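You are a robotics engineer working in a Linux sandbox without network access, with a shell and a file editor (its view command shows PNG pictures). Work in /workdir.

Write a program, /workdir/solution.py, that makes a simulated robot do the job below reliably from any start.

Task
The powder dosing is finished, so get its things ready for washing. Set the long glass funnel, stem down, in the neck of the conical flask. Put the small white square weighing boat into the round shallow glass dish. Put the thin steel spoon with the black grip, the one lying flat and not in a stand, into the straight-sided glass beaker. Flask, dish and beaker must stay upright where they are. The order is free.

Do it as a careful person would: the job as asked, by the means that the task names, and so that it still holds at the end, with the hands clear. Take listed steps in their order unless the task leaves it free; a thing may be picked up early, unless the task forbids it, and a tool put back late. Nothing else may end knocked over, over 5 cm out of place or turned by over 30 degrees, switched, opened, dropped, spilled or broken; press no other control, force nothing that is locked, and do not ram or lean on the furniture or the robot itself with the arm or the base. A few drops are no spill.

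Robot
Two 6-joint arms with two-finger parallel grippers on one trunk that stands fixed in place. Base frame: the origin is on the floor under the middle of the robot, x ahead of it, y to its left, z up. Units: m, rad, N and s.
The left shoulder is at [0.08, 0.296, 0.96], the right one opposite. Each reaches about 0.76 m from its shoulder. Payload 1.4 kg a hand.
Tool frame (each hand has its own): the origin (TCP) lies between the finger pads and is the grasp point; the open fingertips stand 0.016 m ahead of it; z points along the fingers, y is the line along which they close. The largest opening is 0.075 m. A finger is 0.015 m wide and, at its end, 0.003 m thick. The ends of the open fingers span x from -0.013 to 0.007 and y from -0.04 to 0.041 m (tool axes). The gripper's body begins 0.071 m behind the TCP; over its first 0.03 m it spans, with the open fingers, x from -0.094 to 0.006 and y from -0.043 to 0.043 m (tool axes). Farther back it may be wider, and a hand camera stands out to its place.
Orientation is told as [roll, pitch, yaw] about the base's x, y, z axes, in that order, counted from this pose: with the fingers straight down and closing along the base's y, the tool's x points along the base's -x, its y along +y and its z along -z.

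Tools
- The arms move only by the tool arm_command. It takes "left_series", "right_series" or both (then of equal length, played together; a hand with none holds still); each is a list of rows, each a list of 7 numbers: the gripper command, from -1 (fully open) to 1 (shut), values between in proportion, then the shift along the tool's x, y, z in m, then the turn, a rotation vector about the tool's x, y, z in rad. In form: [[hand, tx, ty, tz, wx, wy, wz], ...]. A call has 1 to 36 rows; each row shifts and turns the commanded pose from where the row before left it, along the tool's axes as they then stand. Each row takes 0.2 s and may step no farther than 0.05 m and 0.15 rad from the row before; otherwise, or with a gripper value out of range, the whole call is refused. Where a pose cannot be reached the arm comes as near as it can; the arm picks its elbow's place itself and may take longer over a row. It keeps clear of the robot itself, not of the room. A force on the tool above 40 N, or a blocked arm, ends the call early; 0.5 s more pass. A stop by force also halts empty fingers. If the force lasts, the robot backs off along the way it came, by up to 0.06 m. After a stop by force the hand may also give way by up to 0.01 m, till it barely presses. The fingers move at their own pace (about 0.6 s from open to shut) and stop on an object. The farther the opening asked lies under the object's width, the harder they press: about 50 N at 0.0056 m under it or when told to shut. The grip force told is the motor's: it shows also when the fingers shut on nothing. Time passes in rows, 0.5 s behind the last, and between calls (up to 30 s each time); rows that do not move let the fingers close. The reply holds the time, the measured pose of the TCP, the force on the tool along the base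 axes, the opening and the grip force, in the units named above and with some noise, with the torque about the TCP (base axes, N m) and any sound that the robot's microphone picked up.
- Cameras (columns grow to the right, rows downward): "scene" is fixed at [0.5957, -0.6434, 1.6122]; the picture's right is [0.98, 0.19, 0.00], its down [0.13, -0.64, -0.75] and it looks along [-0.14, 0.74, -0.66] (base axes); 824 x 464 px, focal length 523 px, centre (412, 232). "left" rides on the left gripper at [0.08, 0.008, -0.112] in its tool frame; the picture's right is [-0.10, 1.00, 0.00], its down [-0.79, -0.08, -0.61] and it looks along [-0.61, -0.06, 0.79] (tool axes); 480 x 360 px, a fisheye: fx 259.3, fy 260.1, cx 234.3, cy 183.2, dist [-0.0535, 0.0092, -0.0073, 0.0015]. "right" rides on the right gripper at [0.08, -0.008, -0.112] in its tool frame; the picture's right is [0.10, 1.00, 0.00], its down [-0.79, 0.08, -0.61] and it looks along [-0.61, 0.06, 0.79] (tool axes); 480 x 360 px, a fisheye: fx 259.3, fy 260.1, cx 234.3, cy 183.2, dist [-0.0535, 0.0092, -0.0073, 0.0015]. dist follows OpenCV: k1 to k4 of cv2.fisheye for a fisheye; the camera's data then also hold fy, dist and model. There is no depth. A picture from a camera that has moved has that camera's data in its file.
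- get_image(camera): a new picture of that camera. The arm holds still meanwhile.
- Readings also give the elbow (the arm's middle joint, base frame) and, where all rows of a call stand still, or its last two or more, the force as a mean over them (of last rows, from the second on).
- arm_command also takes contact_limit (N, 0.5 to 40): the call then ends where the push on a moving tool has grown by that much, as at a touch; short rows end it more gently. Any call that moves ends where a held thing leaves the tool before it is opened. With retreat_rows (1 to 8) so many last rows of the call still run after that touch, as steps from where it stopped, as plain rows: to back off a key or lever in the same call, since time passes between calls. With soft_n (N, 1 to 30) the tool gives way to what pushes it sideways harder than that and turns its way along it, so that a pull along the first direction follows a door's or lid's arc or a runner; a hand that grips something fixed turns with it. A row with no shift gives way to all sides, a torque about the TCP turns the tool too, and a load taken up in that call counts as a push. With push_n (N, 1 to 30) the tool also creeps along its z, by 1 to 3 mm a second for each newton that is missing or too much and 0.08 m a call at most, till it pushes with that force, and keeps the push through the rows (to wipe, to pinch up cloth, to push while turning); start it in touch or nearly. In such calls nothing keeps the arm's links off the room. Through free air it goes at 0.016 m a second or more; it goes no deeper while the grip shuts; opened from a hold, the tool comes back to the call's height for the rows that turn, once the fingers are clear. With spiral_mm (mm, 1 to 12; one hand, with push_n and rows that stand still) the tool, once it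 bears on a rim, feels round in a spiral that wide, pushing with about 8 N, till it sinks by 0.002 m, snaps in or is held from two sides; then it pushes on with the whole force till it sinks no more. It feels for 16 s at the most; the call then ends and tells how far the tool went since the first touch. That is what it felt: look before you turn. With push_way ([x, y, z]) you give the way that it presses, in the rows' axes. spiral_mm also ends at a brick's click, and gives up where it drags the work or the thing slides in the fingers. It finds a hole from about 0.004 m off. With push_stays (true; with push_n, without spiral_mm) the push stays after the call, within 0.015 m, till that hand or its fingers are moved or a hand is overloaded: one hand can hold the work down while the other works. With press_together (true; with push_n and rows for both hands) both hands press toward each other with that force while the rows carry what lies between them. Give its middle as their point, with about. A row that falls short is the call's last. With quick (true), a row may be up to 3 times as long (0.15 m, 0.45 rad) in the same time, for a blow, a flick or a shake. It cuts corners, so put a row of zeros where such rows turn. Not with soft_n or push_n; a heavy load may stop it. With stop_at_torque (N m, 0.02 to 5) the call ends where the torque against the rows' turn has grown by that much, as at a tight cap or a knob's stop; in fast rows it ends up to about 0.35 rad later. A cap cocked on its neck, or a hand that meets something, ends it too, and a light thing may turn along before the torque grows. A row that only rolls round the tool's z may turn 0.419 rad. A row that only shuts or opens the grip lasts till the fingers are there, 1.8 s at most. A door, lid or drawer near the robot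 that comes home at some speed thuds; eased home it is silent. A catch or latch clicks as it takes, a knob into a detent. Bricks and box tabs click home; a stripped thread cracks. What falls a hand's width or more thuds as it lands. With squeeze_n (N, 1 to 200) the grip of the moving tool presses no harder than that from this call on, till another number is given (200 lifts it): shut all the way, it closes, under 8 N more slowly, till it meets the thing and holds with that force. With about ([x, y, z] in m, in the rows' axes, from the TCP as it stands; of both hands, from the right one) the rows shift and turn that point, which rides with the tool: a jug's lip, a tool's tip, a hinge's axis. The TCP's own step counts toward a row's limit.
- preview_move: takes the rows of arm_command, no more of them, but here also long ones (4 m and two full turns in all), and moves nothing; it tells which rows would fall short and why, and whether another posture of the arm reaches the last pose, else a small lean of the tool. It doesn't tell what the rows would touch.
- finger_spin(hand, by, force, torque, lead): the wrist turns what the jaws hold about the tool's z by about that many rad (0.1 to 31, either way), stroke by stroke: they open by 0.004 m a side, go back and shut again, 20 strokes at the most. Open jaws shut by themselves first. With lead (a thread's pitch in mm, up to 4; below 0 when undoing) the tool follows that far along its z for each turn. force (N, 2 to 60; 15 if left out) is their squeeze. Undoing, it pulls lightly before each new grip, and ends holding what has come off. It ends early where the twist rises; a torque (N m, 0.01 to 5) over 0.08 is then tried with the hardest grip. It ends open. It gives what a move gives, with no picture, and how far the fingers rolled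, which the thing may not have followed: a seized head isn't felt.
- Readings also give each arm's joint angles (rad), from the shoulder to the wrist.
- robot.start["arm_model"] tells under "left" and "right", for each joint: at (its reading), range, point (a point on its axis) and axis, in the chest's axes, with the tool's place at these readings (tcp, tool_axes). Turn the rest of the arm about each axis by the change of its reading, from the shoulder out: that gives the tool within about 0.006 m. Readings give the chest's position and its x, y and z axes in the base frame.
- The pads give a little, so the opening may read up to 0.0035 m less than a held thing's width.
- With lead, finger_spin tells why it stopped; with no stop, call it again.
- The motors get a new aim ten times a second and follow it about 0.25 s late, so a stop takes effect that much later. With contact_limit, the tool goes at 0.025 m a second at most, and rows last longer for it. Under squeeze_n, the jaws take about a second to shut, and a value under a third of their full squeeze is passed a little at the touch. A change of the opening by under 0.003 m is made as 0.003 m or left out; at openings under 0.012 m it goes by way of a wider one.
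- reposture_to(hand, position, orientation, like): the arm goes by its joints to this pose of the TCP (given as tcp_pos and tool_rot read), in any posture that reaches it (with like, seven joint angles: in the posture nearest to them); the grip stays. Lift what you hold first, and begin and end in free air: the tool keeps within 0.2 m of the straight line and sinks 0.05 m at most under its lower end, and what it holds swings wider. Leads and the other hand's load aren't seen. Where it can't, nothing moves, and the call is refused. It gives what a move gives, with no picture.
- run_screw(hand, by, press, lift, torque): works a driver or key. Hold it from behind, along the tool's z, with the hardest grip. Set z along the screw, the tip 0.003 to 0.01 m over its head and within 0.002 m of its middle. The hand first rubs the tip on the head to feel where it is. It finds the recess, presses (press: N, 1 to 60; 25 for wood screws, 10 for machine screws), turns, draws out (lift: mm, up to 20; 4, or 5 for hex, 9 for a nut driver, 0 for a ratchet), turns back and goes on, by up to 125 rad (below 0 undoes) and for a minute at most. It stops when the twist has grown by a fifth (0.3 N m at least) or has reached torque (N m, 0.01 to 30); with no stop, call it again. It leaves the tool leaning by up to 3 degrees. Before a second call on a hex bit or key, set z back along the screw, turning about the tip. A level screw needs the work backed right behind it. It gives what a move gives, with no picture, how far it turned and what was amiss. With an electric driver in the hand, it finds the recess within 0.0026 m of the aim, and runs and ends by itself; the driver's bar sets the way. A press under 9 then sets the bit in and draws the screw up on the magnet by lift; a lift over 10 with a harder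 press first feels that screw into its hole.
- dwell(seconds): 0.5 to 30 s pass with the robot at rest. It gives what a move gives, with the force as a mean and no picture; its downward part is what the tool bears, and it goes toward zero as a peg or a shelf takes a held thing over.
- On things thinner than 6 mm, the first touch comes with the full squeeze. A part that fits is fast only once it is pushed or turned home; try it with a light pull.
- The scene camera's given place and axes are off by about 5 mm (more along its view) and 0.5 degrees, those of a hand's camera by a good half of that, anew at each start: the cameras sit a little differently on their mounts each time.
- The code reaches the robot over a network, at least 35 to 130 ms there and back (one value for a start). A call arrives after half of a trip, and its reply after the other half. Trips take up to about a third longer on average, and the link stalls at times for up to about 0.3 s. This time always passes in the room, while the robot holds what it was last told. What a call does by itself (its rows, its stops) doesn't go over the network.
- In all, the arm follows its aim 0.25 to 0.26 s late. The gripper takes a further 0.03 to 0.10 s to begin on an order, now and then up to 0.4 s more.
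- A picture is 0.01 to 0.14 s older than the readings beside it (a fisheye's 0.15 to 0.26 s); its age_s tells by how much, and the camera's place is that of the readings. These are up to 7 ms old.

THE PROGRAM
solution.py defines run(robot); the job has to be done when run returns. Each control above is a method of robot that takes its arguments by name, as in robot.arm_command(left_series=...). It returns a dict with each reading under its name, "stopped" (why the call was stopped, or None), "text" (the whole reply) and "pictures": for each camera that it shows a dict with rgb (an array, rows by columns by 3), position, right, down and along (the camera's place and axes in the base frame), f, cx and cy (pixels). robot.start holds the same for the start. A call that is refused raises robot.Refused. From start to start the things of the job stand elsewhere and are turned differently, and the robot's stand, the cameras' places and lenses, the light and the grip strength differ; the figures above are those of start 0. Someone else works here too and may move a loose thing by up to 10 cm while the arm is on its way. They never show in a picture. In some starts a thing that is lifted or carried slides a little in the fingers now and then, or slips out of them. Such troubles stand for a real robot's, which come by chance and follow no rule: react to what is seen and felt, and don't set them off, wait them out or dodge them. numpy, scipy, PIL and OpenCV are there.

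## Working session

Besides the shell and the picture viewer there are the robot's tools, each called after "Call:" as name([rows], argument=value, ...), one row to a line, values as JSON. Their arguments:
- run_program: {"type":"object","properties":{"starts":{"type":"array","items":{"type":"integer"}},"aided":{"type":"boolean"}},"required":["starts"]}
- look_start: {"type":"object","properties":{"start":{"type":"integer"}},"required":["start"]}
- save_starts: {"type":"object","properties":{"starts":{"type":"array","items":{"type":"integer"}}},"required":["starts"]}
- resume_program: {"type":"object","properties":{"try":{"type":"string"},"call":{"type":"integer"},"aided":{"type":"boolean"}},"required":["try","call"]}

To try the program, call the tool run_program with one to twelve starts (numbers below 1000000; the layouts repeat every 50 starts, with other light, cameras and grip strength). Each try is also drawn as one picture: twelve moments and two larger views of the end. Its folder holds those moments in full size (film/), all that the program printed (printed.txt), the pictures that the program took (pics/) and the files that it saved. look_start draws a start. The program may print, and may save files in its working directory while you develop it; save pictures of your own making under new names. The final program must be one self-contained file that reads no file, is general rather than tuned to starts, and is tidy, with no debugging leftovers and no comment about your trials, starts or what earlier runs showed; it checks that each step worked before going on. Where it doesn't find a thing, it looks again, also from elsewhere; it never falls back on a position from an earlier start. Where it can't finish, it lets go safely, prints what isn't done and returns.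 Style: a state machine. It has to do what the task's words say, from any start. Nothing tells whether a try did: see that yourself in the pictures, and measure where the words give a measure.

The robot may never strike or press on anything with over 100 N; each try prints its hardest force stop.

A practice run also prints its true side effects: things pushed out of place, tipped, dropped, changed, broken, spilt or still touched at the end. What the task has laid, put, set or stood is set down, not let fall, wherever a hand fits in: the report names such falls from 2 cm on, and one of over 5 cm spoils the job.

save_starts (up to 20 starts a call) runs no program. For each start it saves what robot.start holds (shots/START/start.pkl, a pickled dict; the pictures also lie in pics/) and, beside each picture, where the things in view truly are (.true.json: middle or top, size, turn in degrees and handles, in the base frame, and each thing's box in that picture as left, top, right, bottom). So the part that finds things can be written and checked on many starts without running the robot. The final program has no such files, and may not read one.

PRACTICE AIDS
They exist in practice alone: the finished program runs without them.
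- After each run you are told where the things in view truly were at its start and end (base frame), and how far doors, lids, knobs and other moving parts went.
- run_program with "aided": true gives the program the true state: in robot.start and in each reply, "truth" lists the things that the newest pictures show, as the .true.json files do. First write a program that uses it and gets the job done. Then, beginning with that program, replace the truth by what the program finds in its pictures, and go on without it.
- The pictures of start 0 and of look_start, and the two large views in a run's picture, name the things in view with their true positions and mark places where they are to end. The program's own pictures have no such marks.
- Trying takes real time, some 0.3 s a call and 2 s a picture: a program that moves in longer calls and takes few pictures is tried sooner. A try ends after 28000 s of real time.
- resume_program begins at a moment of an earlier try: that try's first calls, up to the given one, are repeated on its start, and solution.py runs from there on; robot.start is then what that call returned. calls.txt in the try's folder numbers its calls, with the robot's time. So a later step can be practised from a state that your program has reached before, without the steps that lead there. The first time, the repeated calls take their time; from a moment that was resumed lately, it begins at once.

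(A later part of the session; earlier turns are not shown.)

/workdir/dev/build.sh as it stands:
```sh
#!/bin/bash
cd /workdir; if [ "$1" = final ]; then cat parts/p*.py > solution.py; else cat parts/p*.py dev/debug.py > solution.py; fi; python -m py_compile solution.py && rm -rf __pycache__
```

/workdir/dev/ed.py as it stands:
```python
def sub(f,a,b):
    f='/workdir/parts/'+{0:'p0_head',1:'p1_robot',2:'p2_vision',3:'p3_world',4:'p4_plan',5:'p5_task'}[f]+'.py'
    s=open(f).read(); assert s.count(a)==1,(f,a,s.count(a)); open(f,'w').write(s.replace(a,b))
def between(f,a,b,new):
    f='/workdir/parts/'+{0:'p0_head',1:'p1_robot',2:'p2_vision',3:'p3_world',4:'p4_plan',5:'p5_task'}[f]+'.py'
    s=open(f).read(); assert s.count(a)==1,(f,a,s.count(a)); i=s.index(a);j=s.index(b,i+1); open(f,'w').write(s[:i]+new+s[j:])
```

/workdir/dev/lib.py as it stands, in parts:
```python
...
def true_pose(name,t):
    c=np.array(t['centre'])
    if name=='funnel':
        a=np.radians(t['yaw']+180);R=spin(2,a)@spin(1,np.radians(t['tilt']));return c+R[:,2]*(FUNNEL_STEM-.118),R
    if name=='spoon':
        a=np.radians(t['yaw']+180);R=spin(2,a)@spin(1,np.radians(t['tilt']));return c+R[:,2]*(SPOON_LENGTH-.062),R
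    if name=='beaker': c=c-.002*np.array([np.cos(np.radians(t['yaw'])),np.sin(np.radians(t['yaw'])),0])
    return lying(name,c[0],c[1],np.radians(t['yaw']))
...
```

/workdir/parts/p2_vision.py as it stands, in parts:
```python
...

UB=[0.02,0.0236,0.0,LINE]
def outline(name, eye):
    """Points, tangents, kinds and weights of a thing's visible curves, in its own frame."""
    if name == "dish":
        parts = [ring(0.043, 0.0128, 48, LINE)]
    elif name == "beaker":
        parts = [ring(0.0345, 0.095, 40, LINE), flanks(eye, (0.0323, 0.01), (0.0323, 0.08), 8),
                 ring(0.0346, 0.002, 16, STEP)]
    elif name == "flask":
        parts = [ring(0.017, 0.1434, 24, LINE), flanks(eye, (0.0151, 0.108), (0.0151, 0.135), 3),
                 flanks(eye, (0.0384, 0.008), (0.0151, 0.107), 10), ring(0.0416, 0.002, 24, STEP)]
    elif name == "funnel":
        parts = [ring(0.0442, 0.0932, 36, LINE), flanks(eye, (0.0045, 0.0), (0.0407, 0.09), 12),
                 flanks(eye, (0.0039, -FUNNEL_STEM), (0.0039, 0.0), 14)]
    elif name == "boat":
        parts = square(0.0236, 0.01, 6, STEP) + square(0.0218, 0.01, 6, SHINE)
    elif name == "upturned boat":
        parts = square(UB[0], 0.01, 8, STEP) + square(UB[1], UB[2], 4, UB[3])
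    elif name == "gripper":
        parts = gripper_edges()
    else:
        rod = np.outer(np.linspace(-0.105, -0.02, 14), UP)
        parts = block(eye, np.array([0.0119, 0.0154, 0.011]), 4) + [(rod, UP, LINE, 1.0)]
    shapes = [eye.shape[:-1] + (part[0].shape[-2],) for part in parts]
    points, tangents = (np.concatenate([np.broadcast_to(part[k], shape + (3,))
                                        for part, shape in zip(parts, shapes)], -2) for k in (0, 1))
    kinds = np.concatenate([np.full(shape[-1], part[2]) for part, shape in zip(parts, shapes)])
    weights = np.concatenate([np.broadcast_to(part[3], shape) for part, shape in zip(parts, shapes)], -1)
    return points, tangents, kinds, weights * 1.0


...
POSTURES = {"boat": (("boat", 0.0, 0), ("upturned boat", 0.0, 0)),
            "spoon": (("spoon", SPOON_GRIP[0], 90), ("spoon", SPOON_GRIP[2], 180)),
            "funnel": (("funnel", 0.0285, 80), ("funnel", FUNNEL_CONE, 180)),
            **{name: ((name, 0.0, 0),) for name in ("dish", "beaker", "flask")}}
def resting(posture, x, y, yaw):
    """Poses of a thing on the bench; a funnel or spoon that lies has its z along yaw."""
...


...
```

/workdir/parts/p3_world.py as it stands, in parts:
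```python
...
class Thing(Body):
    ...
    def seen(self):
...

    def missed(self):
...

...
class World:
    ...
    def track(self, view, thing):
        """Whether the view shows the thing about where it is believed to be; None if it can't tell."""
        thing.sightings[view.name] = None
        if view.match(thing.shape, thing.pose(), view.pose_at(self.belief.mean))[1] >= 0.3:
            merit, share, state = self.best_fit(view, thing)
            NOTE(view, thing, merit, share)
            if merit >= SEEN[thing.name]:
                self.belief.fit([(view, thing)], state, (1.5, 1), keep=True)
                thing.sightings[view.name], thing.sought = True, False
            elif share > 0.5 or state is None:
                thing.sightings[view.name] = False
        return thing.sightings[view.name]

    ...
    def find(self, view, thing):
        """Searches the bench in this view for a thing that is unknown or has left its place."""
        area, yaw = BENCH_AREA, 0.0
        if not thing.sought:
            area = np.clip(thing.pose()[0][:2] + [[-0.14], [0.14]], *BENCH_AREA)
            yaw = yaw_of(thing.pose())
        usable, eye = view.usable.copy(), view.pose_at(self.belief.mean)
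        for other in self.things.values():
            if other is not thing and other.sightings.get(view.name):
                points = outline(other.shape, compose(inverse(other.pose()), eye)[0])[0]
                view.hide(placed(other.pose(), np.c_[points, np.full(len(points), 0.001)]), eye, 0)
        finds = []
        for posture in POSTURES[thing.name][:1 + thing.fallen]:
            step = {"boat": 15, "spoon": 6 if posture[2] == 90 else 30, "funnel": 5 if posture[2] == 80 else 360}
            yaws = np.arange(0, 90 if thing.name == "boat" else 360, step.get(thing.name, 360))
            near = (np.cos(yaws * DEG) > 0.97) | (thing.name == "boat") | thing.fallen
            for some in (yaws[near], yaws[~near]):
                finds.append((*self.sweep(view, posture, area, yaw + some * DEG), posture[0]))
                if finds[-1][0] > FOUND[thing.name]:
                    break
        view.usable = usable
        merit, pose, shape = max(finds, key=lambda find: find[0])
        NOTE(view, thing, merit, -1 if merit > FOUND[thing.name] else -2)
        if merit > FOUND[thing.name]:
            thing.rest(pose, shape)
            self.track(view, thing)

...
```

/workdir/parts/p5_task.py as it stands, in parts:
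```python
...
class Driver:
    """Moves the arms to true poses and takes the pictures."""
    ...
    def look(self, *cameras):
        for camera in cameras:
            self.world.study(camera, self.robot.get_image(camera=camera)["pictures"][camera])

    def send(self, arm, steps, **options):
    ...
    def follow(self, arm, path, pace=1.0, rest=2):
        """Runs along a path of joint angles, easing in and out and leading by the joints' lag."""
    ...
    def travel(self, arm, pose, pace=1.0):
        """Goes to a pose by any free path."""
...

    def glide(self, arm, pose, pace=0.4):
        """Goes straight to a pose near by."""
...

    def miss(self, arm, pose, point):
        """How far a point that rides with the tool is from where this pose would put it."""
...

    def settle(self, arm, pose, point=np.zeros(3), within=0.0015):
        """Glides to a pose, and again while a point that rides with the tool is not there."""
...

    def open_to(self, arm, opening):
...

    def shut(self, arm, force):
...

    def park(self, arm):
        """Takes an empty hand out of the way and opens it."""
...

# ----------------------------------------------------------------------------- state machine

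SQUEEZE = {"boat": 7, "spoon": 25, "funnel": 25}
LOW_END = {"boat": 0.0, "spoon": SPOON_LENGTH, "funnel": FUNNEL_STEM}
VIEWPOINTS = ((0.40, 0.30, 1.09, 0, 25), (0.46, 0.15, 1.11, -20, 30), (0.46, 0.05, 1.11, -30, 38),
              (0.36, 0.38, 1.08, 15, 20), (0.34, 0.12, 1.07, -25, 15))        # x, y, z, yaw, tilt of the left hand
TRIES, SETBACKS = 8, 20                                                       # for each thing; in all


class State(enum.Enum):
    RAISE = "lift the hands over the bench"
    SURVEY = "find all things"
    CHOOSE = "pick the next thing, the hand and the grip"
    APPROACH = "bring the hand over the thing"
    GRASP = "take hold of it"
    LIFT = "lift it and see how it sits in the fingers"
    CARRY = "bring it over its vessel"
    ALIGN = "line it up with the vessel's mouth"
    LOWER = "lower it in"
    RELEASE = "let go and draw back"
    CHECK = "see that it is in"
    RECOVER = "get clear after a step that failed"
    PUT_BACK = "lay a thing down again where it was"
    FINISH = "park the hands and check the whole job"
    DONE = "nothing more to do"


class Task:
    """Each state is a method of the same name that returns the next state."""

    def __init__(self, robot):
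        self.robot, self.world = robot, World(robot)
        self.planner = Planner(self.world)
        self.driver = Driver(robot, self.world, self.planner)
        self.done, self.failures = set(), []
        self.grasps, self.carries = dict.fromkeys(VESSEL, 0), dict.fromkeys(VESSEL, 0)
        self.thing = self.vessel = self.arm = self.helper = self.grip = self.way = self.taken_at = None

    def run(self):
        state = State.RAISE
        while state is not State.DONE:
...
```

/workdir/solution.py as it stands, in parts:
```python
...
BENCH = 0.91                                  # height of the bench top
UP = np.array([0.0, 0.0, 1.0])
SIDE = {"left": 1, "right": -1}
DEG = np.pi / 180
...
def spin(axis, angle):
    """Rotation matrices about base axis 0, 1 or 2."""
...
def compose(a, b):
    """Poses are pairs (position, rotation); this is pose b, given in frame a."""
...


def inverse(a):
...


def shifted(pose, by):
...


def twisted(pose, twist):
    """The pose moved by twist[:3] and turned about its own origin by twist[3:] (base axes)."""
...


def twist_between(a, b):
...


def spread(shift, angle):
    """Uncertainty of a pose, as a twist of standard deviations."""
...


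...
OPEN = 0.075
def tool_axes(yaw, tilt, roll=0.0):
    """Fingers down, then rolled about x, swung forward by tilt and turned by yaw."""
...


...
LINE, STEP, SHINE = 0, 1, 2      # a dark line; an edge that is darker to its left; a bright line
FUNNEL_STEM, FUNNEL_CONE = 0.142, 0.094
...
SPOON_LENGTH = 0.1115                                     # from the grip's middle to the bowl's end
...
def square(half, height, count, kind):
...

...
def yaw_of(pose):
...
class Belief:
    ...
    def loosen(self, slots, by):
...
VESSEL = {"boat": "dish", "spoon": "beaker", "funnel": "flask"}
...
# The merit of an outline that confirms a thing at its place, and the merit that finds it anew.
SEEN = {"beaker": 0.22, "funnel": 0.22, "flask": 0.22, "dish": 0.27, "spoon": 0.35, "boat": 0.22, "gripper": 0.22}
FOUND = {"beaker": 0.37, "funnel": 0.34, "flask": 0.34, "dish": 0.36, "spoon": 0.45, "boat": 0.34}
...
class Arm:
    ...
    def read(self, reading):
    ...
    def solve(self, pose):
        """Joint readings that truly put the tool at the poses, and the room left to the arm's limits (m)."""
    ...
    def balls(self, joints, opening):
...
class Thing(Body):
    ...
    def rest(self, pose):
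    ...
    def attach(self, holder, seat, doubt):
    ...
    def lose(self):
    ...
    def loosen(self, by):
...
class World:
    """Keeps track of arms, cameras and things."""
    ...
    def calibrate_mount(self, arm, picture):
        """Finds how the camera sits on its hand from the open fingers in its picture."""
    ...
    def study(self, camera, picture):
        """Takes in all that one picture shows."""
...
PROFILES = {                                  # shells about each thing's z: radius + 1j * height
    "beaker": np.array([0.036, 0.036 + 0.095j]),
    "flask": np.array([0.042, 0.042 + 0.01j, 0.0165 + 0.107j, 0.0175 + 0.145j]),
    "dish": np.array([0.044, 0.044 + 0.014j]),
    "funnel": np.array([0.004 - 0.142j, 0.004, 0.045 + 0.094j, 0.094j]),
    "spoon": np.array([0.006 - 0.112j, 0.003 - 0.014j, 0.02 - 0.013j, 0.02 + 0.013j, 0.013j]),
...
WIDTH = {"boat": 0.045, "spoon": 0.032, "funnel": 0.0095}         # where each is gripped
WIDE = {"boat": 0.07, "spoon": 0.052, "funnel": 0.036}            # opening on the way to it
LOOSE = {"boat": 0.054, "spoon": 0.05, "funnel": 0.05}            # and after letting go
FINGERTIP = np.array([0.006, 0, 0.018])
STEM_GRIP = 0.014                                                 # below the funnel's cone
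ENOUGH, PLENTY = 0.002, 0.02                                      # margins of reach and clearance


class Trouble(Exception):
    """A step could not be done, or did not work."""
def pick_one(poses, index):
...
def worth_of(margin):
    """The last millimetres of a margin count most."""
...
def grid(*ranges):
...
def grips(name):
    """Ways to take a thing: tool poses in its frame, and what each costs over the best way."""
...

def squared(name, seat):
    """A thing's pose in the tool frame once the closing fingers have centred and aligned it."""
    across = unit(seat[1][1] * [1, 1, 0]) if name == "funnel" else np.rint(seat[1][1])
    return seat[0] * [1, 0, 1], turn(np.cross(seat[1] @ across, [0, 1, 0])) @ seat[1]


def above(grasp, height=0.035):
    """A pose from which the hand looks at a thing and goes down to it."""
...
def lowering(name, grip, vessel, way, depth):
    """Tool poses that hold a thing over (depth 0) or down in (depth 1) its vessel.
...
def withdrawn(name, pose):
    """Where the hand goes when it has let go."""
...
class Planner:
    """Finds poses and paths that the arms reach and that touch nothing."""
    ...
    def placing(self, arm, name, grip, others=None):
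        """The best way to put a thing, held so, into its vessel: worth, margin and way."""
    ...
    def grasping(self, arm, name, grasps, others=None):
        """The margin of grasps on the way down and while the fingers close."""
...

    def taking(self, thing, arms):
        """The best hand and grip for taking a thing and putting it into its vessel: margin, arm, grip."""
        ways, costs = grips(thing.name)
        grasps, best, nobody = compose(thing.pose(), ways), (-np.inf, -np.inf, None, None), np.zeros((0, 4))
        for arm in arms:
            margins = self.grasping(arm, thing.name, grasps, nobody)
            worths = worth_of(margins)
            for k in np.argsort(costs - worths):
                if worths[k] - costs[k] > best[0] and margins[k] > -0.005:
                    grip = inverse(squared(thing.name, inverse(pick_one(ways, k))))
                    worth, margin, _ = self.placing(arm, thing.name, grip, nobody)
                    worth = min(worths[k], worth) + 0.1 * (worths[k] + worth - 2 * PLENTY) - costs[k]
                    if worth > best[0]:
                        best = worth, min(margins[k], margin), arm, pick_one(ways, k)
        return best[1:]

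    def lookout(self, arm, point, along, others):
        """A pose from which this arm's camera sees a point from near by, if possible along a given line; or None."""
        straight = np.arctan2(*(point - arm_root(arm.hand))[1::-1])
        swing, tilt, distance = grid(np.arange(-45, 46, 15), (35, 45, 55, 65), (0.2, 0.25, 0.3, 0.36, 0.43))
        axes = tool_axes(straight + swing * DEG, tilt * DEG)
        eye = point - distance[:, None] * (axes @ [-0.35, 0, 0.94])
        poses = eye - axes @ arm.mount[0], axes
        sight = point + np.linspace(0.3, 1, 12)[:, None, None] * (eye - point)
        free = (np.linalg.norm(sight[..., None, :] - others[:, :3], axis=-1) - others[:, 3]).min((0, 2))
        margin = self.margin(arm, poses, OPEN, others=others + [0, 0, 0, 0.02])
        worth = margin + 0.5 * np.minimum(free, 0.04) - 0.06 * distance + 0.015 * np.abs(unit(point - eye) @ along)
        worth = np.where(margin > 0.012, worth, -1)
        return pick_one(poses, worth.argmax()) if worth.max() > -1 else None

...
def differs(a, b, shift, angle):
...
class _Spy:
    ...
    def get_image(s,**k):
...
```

View /workdir/dev/z.png

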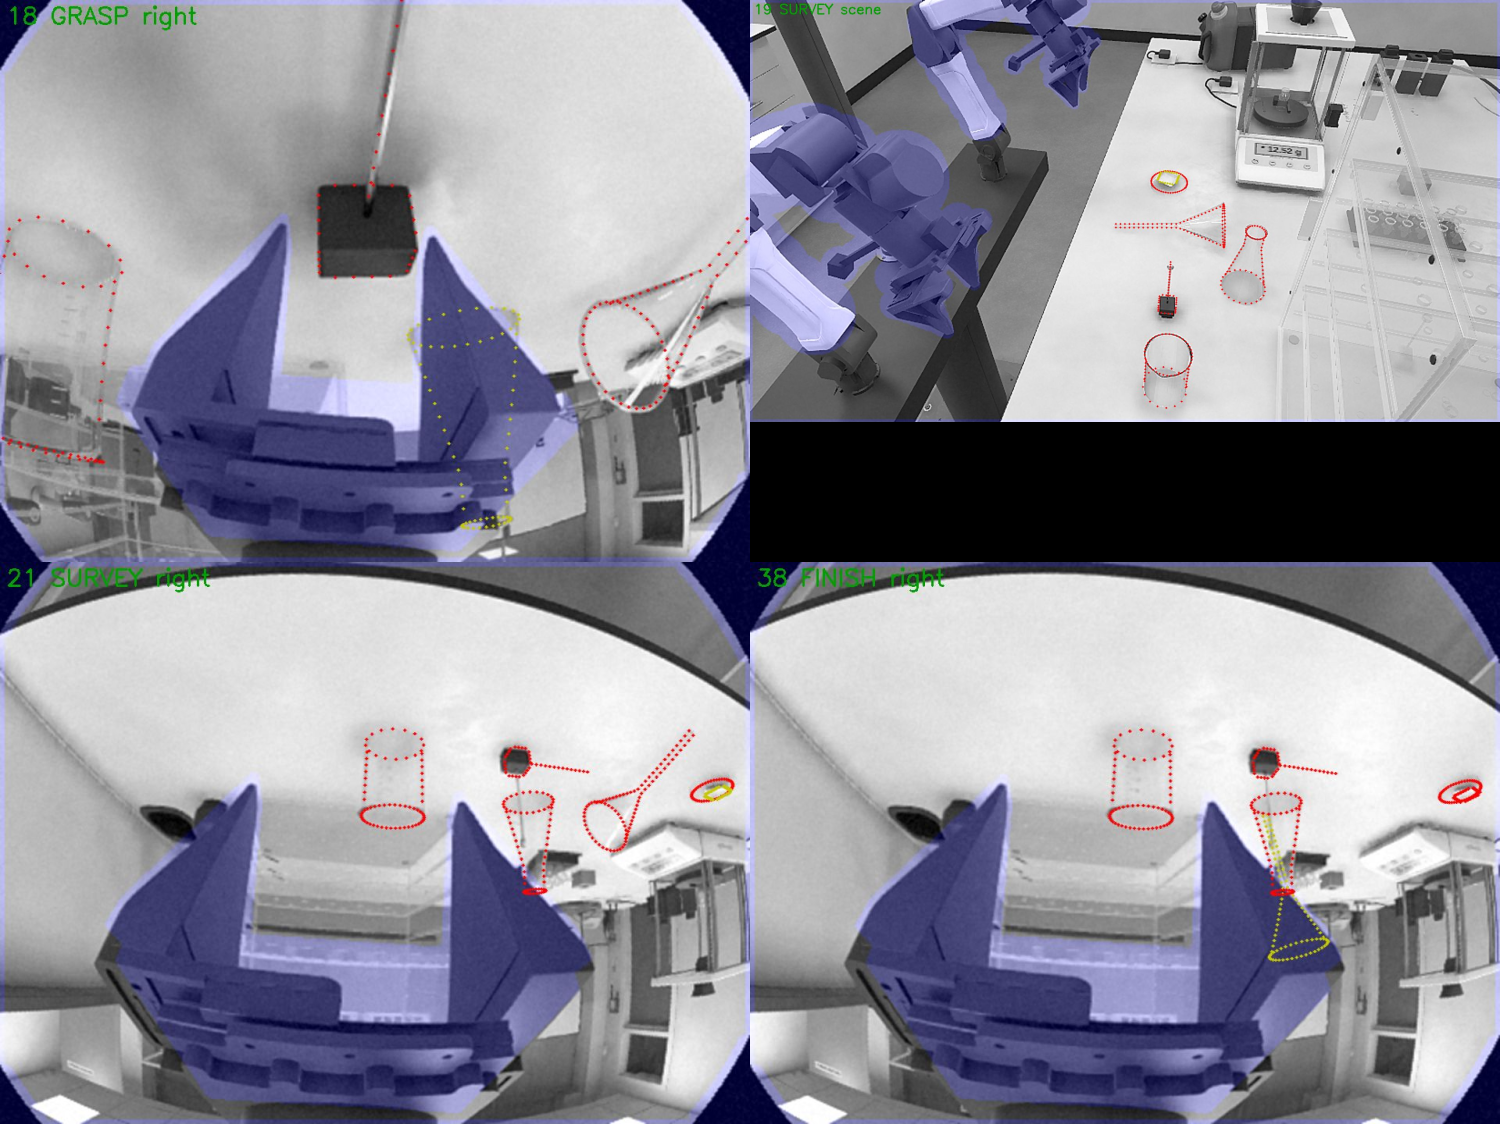

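```bash
cd /workdir/dev; cat > e1.py <<'EOF'
from ed import *
sub(2,"UB=[0.02,0.0236,0.0,LINE]\n","")
sub(2,"parts = square(UB[0], 0.01, 8, STEP) + square(UB[1], UB[2], 4, UB[3])","parts = square(0.0195, 0.01, 12, STEP)")
sub(2,'''            "funnel": (("funnel", 0.0285, 80), ("funnel", FUNNEL_CONE, 180)),''','''            "funnel": (("funnel", 0.0285, 80),),''')
sub(3,'''            step = {"boat": 15, "spoon": 6 if posture[2] == 90 else 30, "funnel": 5 if posture[2] == 80 else 360}
            yaws = np.arange(0, 90 if thing.name == "boat" else 360, step.get(thing.name, 360))
            near = (np.cos(yaws * DEG) > 0.97) | (thing.name == "boat") | thing.fallen
''','''            lies = posture[2] in (80, 90)
            yaws = np.arange(0, 360, 5) if lies else np.arange(0, 90 if thing.name in VESSEL else 1, 15)
            near = (np.cos(yaws * DEG) > 0.97) | (not lies) | thing.fallen
''')
sub(3,'''"spoon": 0.35, "boat": 0.22, "gripper": 0.22}''','''"spoon": 0.42, "boat": 0.22, "gripper": 0.22}
SEEN_OFF_BENCH = {"funnel": 0.22, "spoon": 0.25, "boat": 0.22}''')
sub(3,"if merit >= SEEN[thing.name]:","if merit >= (SEEN_OFF_BENCH if thing.holder else SEEN)[thing.name]:")

sub(4,'''ENOUGH, PLENTY = 0.002, 0.02                                      # margins of reach and clearance
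''','''LOW_END = {"boat": 0.0, "spoon": SPOON_LENGTH, "funnel": FUNNEL_STEM}
ENOUGH, PLENTY = 0.002, 0.02                                      # margins of reach and clearance
NOBODY = np.zeros((0, 4))                                         # no balls of another arm to keep clear of
''')
sub(4,'''def squared(name, seat):''','''def spare_grips(thing):
    """Ways to take a fallen spoon or funnel, and the same in its frame when it is laid down anew."""
    if thing.pose()[1][2, 2] < -0.5:                                  # the spoon stands on its grip
        side, tilt = grid(np.arange(4) * 90, (55, 60, 65, 70))
        position = np.tile(-0.006 * UP, (len(side), 1))
        tipped = position - [0.007, 0, 0], spin(1, 47 * DEG + 0 * tilt)
        return (position, spin(2, side * DEG) @ spin(1, (90 - tilt) * DEG)), tipped
    ways, costs = grips(thing.name)
    ways = pick_one(ways, costs < 0.002)
    mirrored = compose((-0.034 * UP * (thing.name == "funnel"), spin(0, np.pi)), ways)
    ways = np.vstack([ways[0], mirrored[0]]), np.vstack([ways[1], mirrored[1]])
    return ways, ways


def squared(name, seat):''')
between(4,'''    def taking(self, thing, arms):''','''    def lookout(''','''    def taking(self, thing):
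        """The best hand and grip for taking a thing and putting it into its vessel: margin, arm, grip, way."""
        ways, costs = grips(thing.name)
        grasps, best = compose(thing.pose(), ways), (-np.inf, -np.inf, None, None, None)
        for arm in self.world.arms.values():
            margins = self.grasping(arm, thing.name, grasps, NOBODY)
            worths = worth_of(margins)
            for k in np.argsort(costs - worths):
                if worths[k] - costs[k] > best[0] and margins[k] > -0.005:
                    grip = inverse(squared(thing.name, inverse(pick_one(ways, k))))
                    worth, margin, way = self.placing(arm, thing.name, grip, NOBODY)
                    worth = min(worths[k], worth) + 0.1 * (worths[k] + worth - 2 * PLENTY) - costs[k]
                    if worth > best[0]:
                        best = worth, min(margins[k], margin), arm, pick_one(ways, k), way
        return best[1:]

    def relaying(self, thing):
        """The best way to lay a thing down anew, its low end to the robot: margin, arm, grip, last tool pose."""
        name, position = thing.name, thing.pose()[0]
        x, y, yaw = grid((0.41, 0.45, 0.49), position[1] + np.arange(-0.16, 0.17, 0.04), np.arange(-90, 91, 15) * DEG)
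        x = x + LOW_END[name] * np.cos(yaw)
        places = resting(POSTURES[name][0], x, y, yaw)
        costs = 0.008 * np.abs(yaw) + 0.02 * np.hypot(x - position[0], y - position[1])
        (ways, laid), best = spare_grips(thing), (-np.inf, -np.inf, None, None, None)
        for arm in self.world.arms.values():
            margins = self.grasping(arm, name, compose(thing.pose(), ways), NOBODY)
            for k in np.argsort(-margins)[:min(8, np.sum(margins > -ENOUGH))]:
                poses, load = compose(places, pick_one(laid, k)), (name, inverse(pick_one(laid, k)))
                margin = np.minimum(*(self.margin(arm, each, WIDE[name], load, (name,), NOBODY)
                                      for each in (poses, above(poses))))
                worths = worth_of(margin) + worth_of(margins[k]) - costs
                j = worths.argmax()
                if worths[j] > best[0]:
                    best = worths[j], min(margins[k], margin[j]), arm, pick_one(ways, k), pick_one(poses, j)
        return best[1:]

''')
sub(4,'''    def lookout(self, arm, point, along, others):
        """A pose from which this arm's camera sees a point from near by, if possible along a given line; or None."""''','''    def lookout(self, arm, point, along, others, used):
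        """A pose from which this arm's camera sees a point from near by, if possible along a given
        line and away from the used places; or None."""''')
sub(4,'''        worth = np.where(margin > 0.012, worth, -1)''','''        worth -= sum(0.02 * (np.linalg.norm(poses[0] - place, axis=1) < 0.08) for place in used)
        worth = np.where(margin > 0.012, worth, -1)''')

sub(5,'''        for camera in cameras:
            self.world.study(camera, self.robot.get_image(camera=camera)["pictures"][camera])
''','''        return {camera: self.world.study(camera, self.robot.get_image(camera=camera)["pictures"][camera])
                for camera in cameras}
''')
s=open('/workdir/parts/p5_task.py').read()
i=s.index('# ----------------------------------------------------------------------------- state machine')
open('/workdir/parts/p5_task.py','w').write(s[:i]+'''# ----------------------------------------------------------------------------- state machine

SQUEEZE = {"boat": 3, "spoon": 25, "funnel": 25}
VIEWPOINTS = ((0.40, 0.30, 1.09, 0, 25), (0.46, 0.15, 1.11, -20, 30), (0.46, 0.05, 1.11, -30, 38),
              (0.36, 0.38, 1.08, 15, 20), (0.34, 0.12, 1.07, -25, 15))        # x, y, z, yaw, tilt of the left hand
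TRIES, SETBACKS = 10, 24                                                      # for each thing; in all


class State(enum.Enum):
    RAISE = "lift the hands over the bench"
    SURVEY = "find all things"
    CHOOSE = "pick the next thing, the hand and the grip"
    PREPARE = "set the other hand to watch the vessel"
    APPROACH = "bring the hand over the thing"
    GRASP = "take hold of the thing"
    LIFT = "lift the thing"
    CARRY = "bring the thing over its vessel"
    ALIGN = "line the thing up with the vessel's mouth"
    LOWER = "lower the thing in"
    RELEASE = "let go and draw back"
    CHECK = "see that the thing is in"
    LAY_DOWN = "lay the thing on the bench for a new grip"
    RECOVER = "get clear after a step that failed"
    FINISH = "check the whole job"
    DONE = "nothing more to do"


class Task:
    """Each state has a method of the same name that returns the next state or raises Trouble."""

    def __init__(self, robot):
        self.robot, self.world = robot, World(robot)
        self.planner = Planner(self.world)
        self.driver = Driver(robot, self.world, self.planner)
        self.done, self.failures = set(), []
        self.grasps, self.carries = dict.fromkeys(VESSEL, 0), 0
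        self.thing = self.vessel = self.arm = self.helper = None      # the work in hand
        self.grip = self.way = self.rest_pose = None                  # its plan; with no way, it is only laid anew
        self.posted, self.posts = False, []                           # whether the helper watches, and from where it did

    def run(self):
        state = State.RAISE
        while state is not State.DONE:
            try:
                STEP_NOTE(self, state)
                state = getattr(self, "do_" + state.name.lower())()
            except (Trouble, self.robot.Refused, np.linalg.LinAlgError) as trouble:
                print(f"Could not {state.value}: {trouble}")
                PRINT("TROUBLE", trouble)
                self.failures.append(state)
                state = State.RECOVER if len(self.failures) < SETBACKS + 6 else State.DONE
        for name, vessel in VESSEL.items():
            print(f"The {name} is in the {vessel}." if name in self.done else
                  f"NOT DONE: the {name} has not been seen in the {vessel}.")

    # What the states share.

    def watch(self, thing, *cameras):
        """Looks till the thing shows at rest, or has twice not shown."""
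        unseen = 0
        for _ in range(10):
            before = thing.pose()
            thing.sightings.clear()
            self.driver.look(*cameras)
            unseen += not thing.seen()
            if unseen == 2 or thing.seen() and not differs(before, thing.pose(), 0.005, 4 * DEG):
                return

    def holding(self):
        return self.arm.grip == 1 and self.arm.opening > 0.6 * WIDTH[self.thing.name]

    def check_hold(self):
        if not self.holding():
            raise Trouble(f"the {self.thing.name} has left the fingers")

    def grasp_pose(self):
        return compose(self.thing.pose(), self.grip)

    def lowered(self, depth):
        grip = inverse(self.thing.seat()) if self.thing.holder is self.arm else self.grip
        return lowering(self.thing.name, grip, self.vessel.pose()[0], self.way, depth)

    def low_end(self):
        """The held thing's lower end, in the tool frame."""
        return compose(self.thing.seat(), (-LOW_END[self.thing.name] * UP, np.eye(3)))[0]

    def is_in(self, thing):
        """Whether the newest pictures show a thing with its lower end on its vessel's floor."""
        vessel = self.world.things[VESSEL[thing.name]]
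        if not (thing.seen() and vessel.known):
            return False
        end = compose(thing.pose(), (-LOW_END[thing.name] * UP, np.eye(3)))[0] - vessel.pose()[0]
        upright = thing.pose()[1][2, 2] > 0.7
        return upright and end[2] < 0.018 and np.hypot(*end[:2]) < (0.018 if thing.name == "boat" else 0.038)

    def post_helper(self, *poses):
        """Brings the free hand to where it sees the vessel's mouth from the side, clear of the
        working hand's way through these poses and into the vessel."""
        arm, last = self.arm, self.lowered(1)
        stops = [arm.solve(pose)[0] for pose in (*poses, self.lowered(0), last, withdrawn(self.thing.name, last))]
        postures = np.vstack([arm.joints] + [np.linspace(a, b, 3) for a, b in itertools.pairwise(stops)])
        mouth = self.vessel.pose()[0] + (PROFILES[self.vessel.name][-1].imag + 0.02) * UP
        pose = self.planner.lookout(self.helper, mouth, last[1][:, 1], np.vstack(arm.balls(postures, OPEN)), self.posts)
        if pose is not None:
            self.posts.append(pose[0])
            self.driver.travel(self.helper, pose)
            self.posted = True

    def park_helper(self):
        self.posted = False
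        self.driver.park(self.helper)

    def park_both(self):
        self.posted = False
        stuck = self.failures.count(State.RECOVER) % 2 == 1           # then the other arm may be in the way
        for arm in sorted(self.world.arms.values(), key=lambda arm: (arm is self.arm) != stuck):
            self.driver.park(arm)

    # The states.

    def do_raise(self):
        pictures = self.robot.start["pictures"]
        self.world.study("scene", pictures["scene"])
        for arm in self.world.arms.values():
            self.world.calibrate_mount(arm, pictures[arm.hand])
            position = arm.pose()[0]
            if position[2] < 1.0:
                self.driver.glide(arm, shifted(arm.pose(), (1.0 - position[2]) * UP), 1.0)
            high = [(np.array([0.3, 0.3 * SIDE[arm.hand], z]), tool_axes(0.0, tilt * DEG))
                    for z, tilt in ((1.05, 15), (1.12, 35))]
            self.driver.follow(arm, np.vstack([np.linspace(a, b, 8) for a, b in itertools.pairwise(
                [arm.joints] + [arm.solve(pose)[0] for pose in high])]))
        return State.SURVEY

    def do_survey(self):
        things = self.world.things.values()
        self.driver.look("scene", *SIDE)
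        for (x, y, z, yaw, tilt), arm in itertools.product(VIEWPOINTS, self.world.arms.values()):
            if not any(thing.sought for thing in things):
                break
            side = SIDE[arm.hand]
            pose = np.array([x, y * side, z]), tool_axes(yaw * side * DEG, tilt * DEG)
            self.driver.park(self.planner.other(arm))
            if self.planner.margin(arm, pose, OPEN) > 0.01:
                self.driver.travel(arm, pose)
                self.driver.look(arm.hand, "scene")
        for thing in things:
            thing.sought = not thing.known
        return State.CHOOSE

    def do_choose(self):
        self.done.update(name for name in VESSEL if self.is_in(self.world.things[name]))
        self.park_both()
        for name in VESSEL:
            thing, vessel = self.world.things[name], self.world.things[VESSEL[name]]
            located = thing.known and vessel.known and (thing.holder is None or thing.seen())
            if name in self.done or not located or self.grasps[name] >= TRIES or len(self.failures) >= SETBACKS:
                continue
            margin, arm, self.grip, self.way = self.planner.taking(thing)
            PRINT(name, margin, arm and arm.hand)
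            if margin < ENOUGH and thing.fallen and name != "boat":
                other = self.planner.relaying(thing)
                PRINT("relay", other)
                if other[0] > margin + ENOUGH:
                    (margin, arm, self.grip, self.rest_pose), self.way = other, None
            if margin > -ENOUGH:
                self.grasps[name] += 1
                self.thing, self.vessel, self.arm, self.helper = thing, vessel, arm, self.planner.other(arm)
                return State.APPROACH if self.way is None else State.PREPARE
        return State.FINISH

    def do_prepare(self):
        self.carries, self.posts = 0, []
        self.thing.backdrops = self.driver.look("scene")
        if self.thing.name != "boat":
            self.post_helper(above(self.grasp_pose(), 0.09), self.grasp_pose())
            self.thing.backdrops |= self.driver.look(self.helper.hand)
        return State.APPROACH

    def do_approach(self):
        arm, thing = self.arm, self.thing
        wide, planned = WIDE[thing.name], self.grasp_pose()
        for height in (0.09, 0.035):
            pose = above(self.grasp_pose(), height)
            if height > 0.05 and self.planner.margin(arm, pose, wide) < 0.01:
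                continue
            if height < 0.05 or self.planner.margin(arm, pose, OPEN) < 0.015:
                self.driver.open_to(arm, wide)
            self.driver.travel(arm, pose)
            self.watch(thing, "scene", arm.hand)
            if not thing.seen():
                thing.lose()
                raise Trouble(f"the {thing.name} is not there")
            if differs(planned, self.grasp_pose(), 0.025, 10 * DEG):
                return State.CHOOSE
        return State.GRASP

    def do_grasp(self):
        arm, thing = self.arm, self.thing
        if self.planner.grasping(arm, thing.name, self.grasp_pose()) < -2 * ENOUGH:
            return State.CHOOSE
        for share in (0.5, 0.1):
            planned = self.grasp_pose()
            self.driver.glide(arm, twisted(planned, share * twist_between(planned, above(planned))))
            self.watch(thing, arm.hand)
            if not thing.seen():
                self.driver.look("scene")
            if thing.missed() or differs(planned, self.grasp_pose(), 0.01, 8 * DEG):
                raise Trouble(f"the {thing.name} is not between the fingers")
        self.driver.settle(arm, self.grasp_pose(), FINGERTIP)
        self.driver.shut(arm, SQUEEZE[thing.name])
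        if not self.holding() or arm.opening > WIDTH[thing.name] + 0.003:
            raise Trouble(f"the fingers did not close on the {thing.name} as planned")
        if self.way is not None:
            self.rest_pose = arm.pose()
        thing.attach(arm, squared(thing.name, compose(inverse(arm.pose()), thing.pose())),
                     spread([0.002, 0.0008, 0.002], np.array([1.5, 2, 1.5]) * DEG))
        return State.LIFT

    def do_lift(self):
        self.driver.glide(self.arm, above(self.arm.pose(), 0.02))
        self.check_hold()
        return State.CARRY

    def do_carry(self):
        arm, name, grip = self.arm, self.thing.name, inverse(self.thing.seat())
        self.carries += 1
        if self.way is None or self.carries > TRIES or len(self.failures) >= SETBACKS:
            return State.LAY_DOWN
        worth, margin, self.way = self.planner.placing(arm, name, grip)
        if self.posted and self.planner.placing(arm, name, grip, NOBODY)[0] > worth + ENOUGH:
            self.park_helper()
            _, margin, self.way = self.planner.placing(arm, name, grip)
        PRINT(margin, self.way)
        if margin < -ENOUGH:
            return State.LAY_DOWN
        pose = shifted(self.lowered(0), 0.025 * UP)
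        if name == "boat" or arm.solve(pose)[1] < 0.003:
            pose = shifted(self.lowered(0), 0.01 * UP)
        self.driver.travel(arm, pose, 0.8)
        return State.ALIGN

    def do_align(self):
        arm, thing, vessel = self.arm, self.thing, self.vessel
        planned = self.lowered(0)
        if not self.posted and (thing.name != "boat" or self.carries > 1):
            self.post_helper()
        for _ in range(5):
            self.check_hold()
            thing.sightings.clear()
            self.watch(vessel, *[self.helper.hand] * self.posted, "scene", arm.hand)
            if not vessel.seen() or thing.name != "boat" and not thing.seen():
                raise Trouble(f"the {thing.name} and the {vessel.name} do not both show")
            aim = self.lowered(0)
            if differs(planned, aim, 0.03, 8 * DEG):
                return State.CARRY
            off = self.driver.miss(arm, aim, self.low_end())
            if np.hypot(*off[:2]) < 0.004 and abs(off[2]) < 0.015 and not differs(aim, arm.pose(), 0.02, 3 * DEG):
                return State.LOWER
            self.driver.settle(arm, aim, self.low_end(), np.array([0.002, 0.002, 0.006]))
        raise Trouble(f"the {thing.name} does not come to rest over the {vessel.name}")

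    def do_lower(self):
        arm, name = self.arm, self.thing.name
        for depth in {"boat": (0.75,), "spoon": (0.4, 0.85), "funnel": (0.2, 0.55, 0.9)}[name]:
            self.driver.glide(arm, self.lowered(depth))
            self.check_hold()
            planned = self.vessel.pose()
            self.driver.look(self.helper.hand if self.posted else arm.hand)
            if differs(planned, self.vessel.pose(), 0.008, np.pi):
                raise Trouble(f"the {self.vessel.name} has moved")
        self.driver.settle(arm, self.lowered(1), self.low_end(), np.array([0.002, 0.002, 0.003]))
        return State.RELEASE

    def do_release(self):
        arm, thing, name = self.arm, self.thing, self.thing.name
        seat = compose(inverse(self.vessel.pose()), compose(self.lowered(1), thing.seat()))
        if name == "funnel":
            seat, doubt = ((FUNNEL_STEM + 0.004) * UP, np.eye(3)), spread([0.006, 0.006, 0.003], [4 * DEG, 4 * DEG, 0])
        elif name == "spoon":
            doubt = spread([0.008, 0.008, 0.006], [6 * DEG, 6 * DEG, 12 * DEG])
        else:
            seat = np.r_[seat[0][:2], 0.004], spin(2, yaw_of(seat))
            doubt = spread([0.005, 0.005, 0.001], [0, 0, 6 * DEG])
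        thing.attach(self.vessel, seat, doubt)
        for opening in (0.013, 0.017, 0.021, 0.025, 0.029) if name == "funnel" else ():
            self.driver.open_to(arm, opening)              # the cone sinks between the fingers step by step
        self.driver.open_to(arm, LOOSE[name])
        self.driver.glide(arm, withdrawn(name, arm.pose()))
        return State.CHECK

    def do_check(self):
        thing = self.thing
        self.driver.look(self.arm.hand, "scene", self.helper.hand)
        if not self.is_in(thing):
            self.park_both()
            thing.loosen(thing.doubt)
            self.driver.look("scene", *SIDE)
        PRINT(thing.sightings, thing.seat()[0])
        if not self.is_in(thing):
            thing.sought = thing.fallen = True
            raise Trouble(f"the {thing.name} does not show in the {self.vessel.name}")
        return State.CHOOSE

    def do_lay_down(self):
        arm, thing, pose = self.arm, self.thing, shifted(self.rest_pose, 0.002 * UP)
        self.park_helper()
        self.driver.travel(arm, above(pose), 0.8)
        self.driver.settle(arm, pose, FINGERTIP, 0.003)
        self.driver.open_to(arm, WIDE[thing.name])
        thing.lose()
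        thing.fallen = True
        self.driver.glide(arm, above(arm.pose(), 0.06))
        return State.SURVEY

    def do_recover(self):
        arm, thing, failed = self.arm, self.thing, self.failures[-1]
        if arm is not None and thing.holder is arm:
            self.driver.shut(arm, SQUEEZE[thing.name])
            if self.holding():
                if failed is State.LOWER:
                    self.driver.glide(arm, shifted(arm.pose(), (self.lowered(0)[0][2] - arm.pose()[0][2]) * UP))
                self.park_helper()
                return State.CARRY
            if failed in (State.ALIGN, State.LOWER):
                return State.RELEASE
            thing.lose()
        if failed in (State.GRASP, State.LIFT, State.CARRY, State.LAY_DOWN):
            thing.fallen = True
            self.driver.open_to(arm, WIDE[thing.name])
            if arm.pose()[0][2] < BENCH + 0.08:
                self.driver.glide(arm, above(arm.pose()))
        self.park_both()
        return State.SURVEY if len(self.failures) < SETBACKS else State.FINISH

    def do_finish(self):
        self.park_both()
        self.driver.look("scene", *SIDE)
        placed_things = [self.world.things[name] for name in sorted(self.done)]
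        for thing in placed_things:
            thing.sought = thing.missed()
        if any(thing.sought for thing in placed_things):
            self.driver.look("scene", *SIDE)
        for thing in placed_things:
            if thing.seen() and not self.is_in(thing):
                self.done.remove(thing.name)
                raise Trouble(f"the {thing.name} is no longer in the {VESSEL[thing.name]}")
        self.done.update(name for name in VESSEL if self.is_in(self.world.things[name]))
        return State.DONE


def run(robot):
    Task(robot).run()


def PRINT(*a): pass
def STEP_NOTE(*a): pass
''')
EOF
python e1.py; sed -i 's/return lying(name,c\[0\],c\[1\],np.radians(t\[.yaw.\]))/return resting(POSTURES[name][0],c[0],c[1],np.radians(t["yaw"]))/' lib.py; ./build.sh; python -m pyflakes ../solution.py 2>/dev/null | head
cat > t24.py <<'EOF'
import lib,sys
from lib import *
class R: pass
rng=np.random.default_rng(1)
for i in (0,3,9,13,17,25):
    R.start,T=load(i);W=World(R);P=Planner(W)
    for n,t in W.things.items(): t.rest(true_pose(n,T[n]),n)
    for n,post,yaw in (('spoon',1,20),('spoon',1,50),('spoon',0,180),('spoon',0,130),('spoon',0,90),('funnel',0,180),('funnel',0,-120)):
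        t=W.things[n];old=t.pose();t0=time.time()
        c=old[0]-(.05*old[1][:,2] if yaw>100 or yaw<-100 else 0)
        t.rest(resting(POSTURES[n][post],c[0],c[1],yaw*DEG),n)
        m=P.taking(t)[0];r=P.relaying(t);s=f'{i} {n} {post} {yaw}: direct {m*1000:.0f} relay {r[0]*1000:.0f}'
        if r[1]:
            q=compose(r[3],inverse(r[2]));z=q[1][:,2];y=np.arctan2(z[1],z[0])
            t.rest(resting(POSTURES[n][0],q[0][0],q[0][1],y),n)
            s+=f' {r[1].hand} to {q[0].round(3)} yaw {y/DEG:.0f} tilt {np.degrees(np.arccos(z[2])):.0f} then {P.taking(t)[0]*1000:.0f}'
        print(s,round(time.time()-t0),flush=True);t.rest(old,n)
EOF
python t24.py
```

```text
0 spoon 1 20: direct -inf relay -inf 0
0 spoon 1 50: direct -inf relay 11 right to [ 0.561 -0.099  0.93 ] yaw 0 tilt 102 then 15 1
0 spoon 0 180: direct -inf relay 20 right to [ 0.49  -0.1    0.924] yaw -90 tilt 90 then 19 0
0 spoon 0 130: direct 19 relay -inf 0
0 spoon 0 90: direct 11 relay -inf 0
0 funnel 0 180: direct -inf relay -inf 0
0 funnel 0 -120: direct 14 relay 18 left to [0.41  0.18  0.938] yaw -90 tilt 80 then 14 0
3 spoon 1 20: direct -inf relay -inf 0
3 spoon 1 50: direct -inf relay -inf 0
3 spoon 0 180: direct -inf relay 17 right to [ 0.41  -0.15   0.924] yaw -90 tilt 90 then 19 0
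3 spoon 0 130: direct 19 relay 14 right to [ 0.41  -0.15   0.924] yaw -90 tilt 90 then 19 0
3 spoon 0 90: direct 9 relay 0 right to [ 0.521 -0.189  0.924] yaw 0 tilt 90 then 18 1
3 funnel 0 180: direct -inf relay 1 left to [0.41  0.05  0.938] yaw 90 tilt 80 then 17 0
3 funnel 0 -120: direct 17 relay 20 left to [0.51  0.13  0.938] yaw -45 tilt 80 then 15 0
9 spoon 1 20: direct -inf relay -inf 0
9 spoon 1 50: direct -inf relay -inf 0
9 spoon 0 180: direct -inf relay 10 right to [ 0.41  -0.21   0.924] yaw -90 tilt 90 then 20 0
9 spoon 0 130: direct 19 relay 19 right to [ 0.41  -0.21   0.924] yaw -90 tilt 90 then 20 0
9 spoon 0 90: direct 2 relay -inf 0
9 funnel 0 180: direct -inf relay 1 right to [ 0.41  -0.13   0.938] yaw -90 tilt 80 then 17 0
9 funnel 0 -120: direct 17 relay 4 left to [ 0.41  -0.13   0.938] yaw -90 tilt 80 then 17 0
13 spoon 1 20: direct -inf relay -inf 0
13 spoon 1 50: direct -inf relay -inf 0
13 spoon 0 180: direct -inf relay 20 right to [ 0.45  -0.2    0.924] yaw -90 tilt 90 then 20 0
13 spoon 0 130: direct 19 relay 20 right to [ 0.45  -0.2    0.924] yaw -90 tilt 90 then 20 0
13 spoon 0 90: direct 19 relay -inf 0
13 funnel 0 180: direct -inf relay -inf 0
13 funnel 0 -120: direct -35 relay -inf 0
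17 spoon 1 20: direct -inf relay -inf 0
17 spoon 1 50: direct -inf relay -inf 0
17 spoon 0 180: direct -inf relay 20 right to [ 0.45  -0.2    0.924] yaw -90 tilt 90 then 20 0
17 spoon 0 130: direct 19 relay 20 right to [ 0.45  -0.2    0.924] yaw -90 tilt 90 then 20 0
17 spoon 0 90: direct 12 relay -inf 0
17 funnel 0 180: direct -inf relay -inf 0
17 funnel 0 -120: direct 17 relay -inf 0
25 spoon 1 20: direct -inf relay -inf 0
25 spoon 1 50: direct -inf relay 11 right to [ 0.561 -0.059  0.93 ] yaw 0 tilt 102 then 9 0
25 spoon 0 180: direct -inf relay 11 right to [ 0.45  -0.1    0.924] yaw -90 tilt 90 then 14 0
25 spoon 0 130: direct 19 relay -inf 0
25 spoon 0 90: direct 4 relay -inf 0
25 funnel 0 180: direct -inf relay -inf 0
25 funnel 0 -120: direct 15 relay 18 left to [0.41  0.18  0.938] yaw -90 tilt 80 then 15 0
```

```bash
cd /workdir/dev; cat > e2.py <<'EOF'
from ed import *
between(4,'''    if thing.pose()[1][2, 2] < -0.5:''','''    ways, costs = grips(thing.name)
    ways = pick''','''    if thing.pose()[1][2, 2] < -0.5:                                  # a standing spoon is tipped past its balance
        side, tilt = grid(np.arange(4) * 90, (-35, -28, -20, 48, 52))
        axes = spin(1, np.pi) @ tool_axes(np.pi * (tilt > 0), tilt * DEG)
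        ways = -0.005 * UP - axes @ [-0.002, 0, 0.009], axes
        return (compose((np.zeros(3), spin(2, side * DEG)), ways),
                compose((np.array([-0.004, 0, 0]), spin(1, 25 * DEG)), ways))
''')
EOF
python e2.py; cat >> t24.py <<'EOF'
R.start,T=load(0);W=World(R);P=Planner(W)
for n,t in W.things.items(): t.rest(true_pose(n,T[n]),n)
t=W.things['funnel'];old=t.pose();t.rest(resting(POSTURES['funnel'][0],old[0][0]-.05,old[0][1],np.pi),'funnel')
w,l=spare_grips(t);g=compose(t.pose(),w)
for a in W.arms.values(): print(a.solve(g)[1].round(3), P.grasping(a,'funnel',g,NOBODY).round(3))
t=W.things['spoon'];t.rest(resting(POSTURES['spoon'][1],.55,-.1,0),'spoon');w,l=spare_grips(t);print(w[1][:,:,2][::4],w[1][:,:,0][::4],w[0][::4])
EOF
python t24.py | grep -v 'spoon 0'
```

```text
0 spoon 1 20: direct -inf relay 20 right to [ 0.489 -0.179  0.928] yaw -45 tilt 115 then 19 0
0 spoon 1 50: direct -inf relay 20 right to [ 0.489 -0.179  0.928] yaw -45 tilt 115 then 19 0
0 funnel 0 180: direct -inf relay -inf 0
0 funnel 0 -120: direct 14 relay 18 left to [0.41  0.18  0.938] yaw -90 tilt 80 then 14 0
3 spoon 1 20: direct -inf relay 14 right to [ 0.506 -0.269  0.928] yaw -60 tilt 115 then 19 0
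3 spoon 1 50: direct -inf relay 20 right to [ 0.506 -0.269  0.928] yaw -60 tilt 115 then 19 0
3 funnel 0 180: direct -inf relay 1 left to [0.41  0.05  0.938] yaw 90 tilt 80 then 17 0
3 funnel 0 -120: direct 17 relay 20 left to [0.51  0.13  0.938] yaw -45 tilt 80 then 15 0
9 spoon 1 20: direct -inf relay -inf 0
9 spoon 1 50: direct -inf relay -inf 0
9 funnel 0 180: direct -inf relay 1 right to [ 0.41  -0.13   0.938] yaw -90 tilt 80 then 17 0
9 funnel 0 -120: direct 17 relay 4 left to [ 0.41  -0.13   0.938] yaw -90 tilt 80 then 17 0
13 spoon 1 20: direct -inf relay 20 right to [ 0.489 -0.159  0.928] yaw -45 tilt 115 then 20 0
13 spoon 1 50: direct -inf relay 20 right to [ 0.489 -0.159  0.928] yaw -45 tilt 115 then 20 0
13 funnel 0 180: direct -inf relay -inf 0
13 funnel 0 -120: direct -35 relay -inf 0
17 spoon 1 20: direct -inf relay 20 right to [ 0.489 -0.159  0.928] yaw -45 tilt 115 then 20 0
17 spoon 1 50: direct -inf relay 17 right to [ 0.489 -0.159  0.928] yaw -45 tilt 115 then 20 0
17 funnel 0 180: direct -inf relay -inf 0
17 funnel 0 -120: direct 17 relay -inf 0
25 spoon 1 20: direct -inf relay 9 left to [0.41  0.061 0.928] yaw -90 tilt 115 then 19 0
25 spoon 1 50: direct -inf relay 10 right to [ 0.522 -0.059  0.928] yaw 0 tilt 115 then 20 1
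25 funnel 0 180: direct -inf relay -inf 0
25 funnel 0 -120: direct 15 relay 18 left to [0.41  0.18  0.938] yaw -90 tilt 80 then 15 0
[-0.105 -0.09  -0.108 -0.123 -0.099 -0.111 -0.13  -0.114 -0.114 -0.136 -0.118 -0.125 -0.083 -0.044 -0.066 -0.087 -0.026 -0.049 -0.07  -0.015 -0.031 -0.052 -0.015  0.007] [-0.105 -0.115 -0.108 -0.126 -0.131 -0.112 -0.132 -0.146 -0.128 -0.138 -0.143 -0.157 -0.108 -0.067 -0.091 -0.112 -0.048 -0.073 -0.095 -0.029 -0.054 -0.076 -0.035 -0.015]
[-0.141 -0.119 -0.156 -0.191 -0.135 -0.171 -0.205 -0.151 -0.186 -0.218 -0.2   -0.213 -0.173 -0.194 -0.159 -0.12  -0.18  -0.144 -0.104 -0.165 -0.128 -0.088 -0.113 -0.097] [-0.168 -0.144 -0.184 -0.22  -0.161 -0.2   -0.234 -0.178 -0.214 -0.248 -0.228 -0.242 -0.196 -0.218 -0.18  -0.139 -0.203 -0.165 -0.122 -0.187 -0.148 -0.105 -0.132 -0.114]
[[0.5736 0.     0.8192]
 [0.4695 0.     0.8829]
 [0.342  0.     0.9397]
 [0.7431 0.     0.6691]
 [0.788  0.     0.6157]] [[ 0.8192  0.     -0.5736]
 [ 0.8829  0.     -0.4695]
 [ 0.9397  0.     -0.342 ]
 [-0.6691 -0.      0.7431]
 [-0.6157 -0.      0.788 ]] [[-0.0035  0.     -0.0135]
 [-0.0025  0.     -0.0139]
 [-0.0012  0.     -0.0141]
 [-0.008  -0.     -0.0095]
 [-0.0083 -0.     -0.009 ]]
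```

```bash
cd /workdir/dev; ./build.sh
```

```text
(no output)
```

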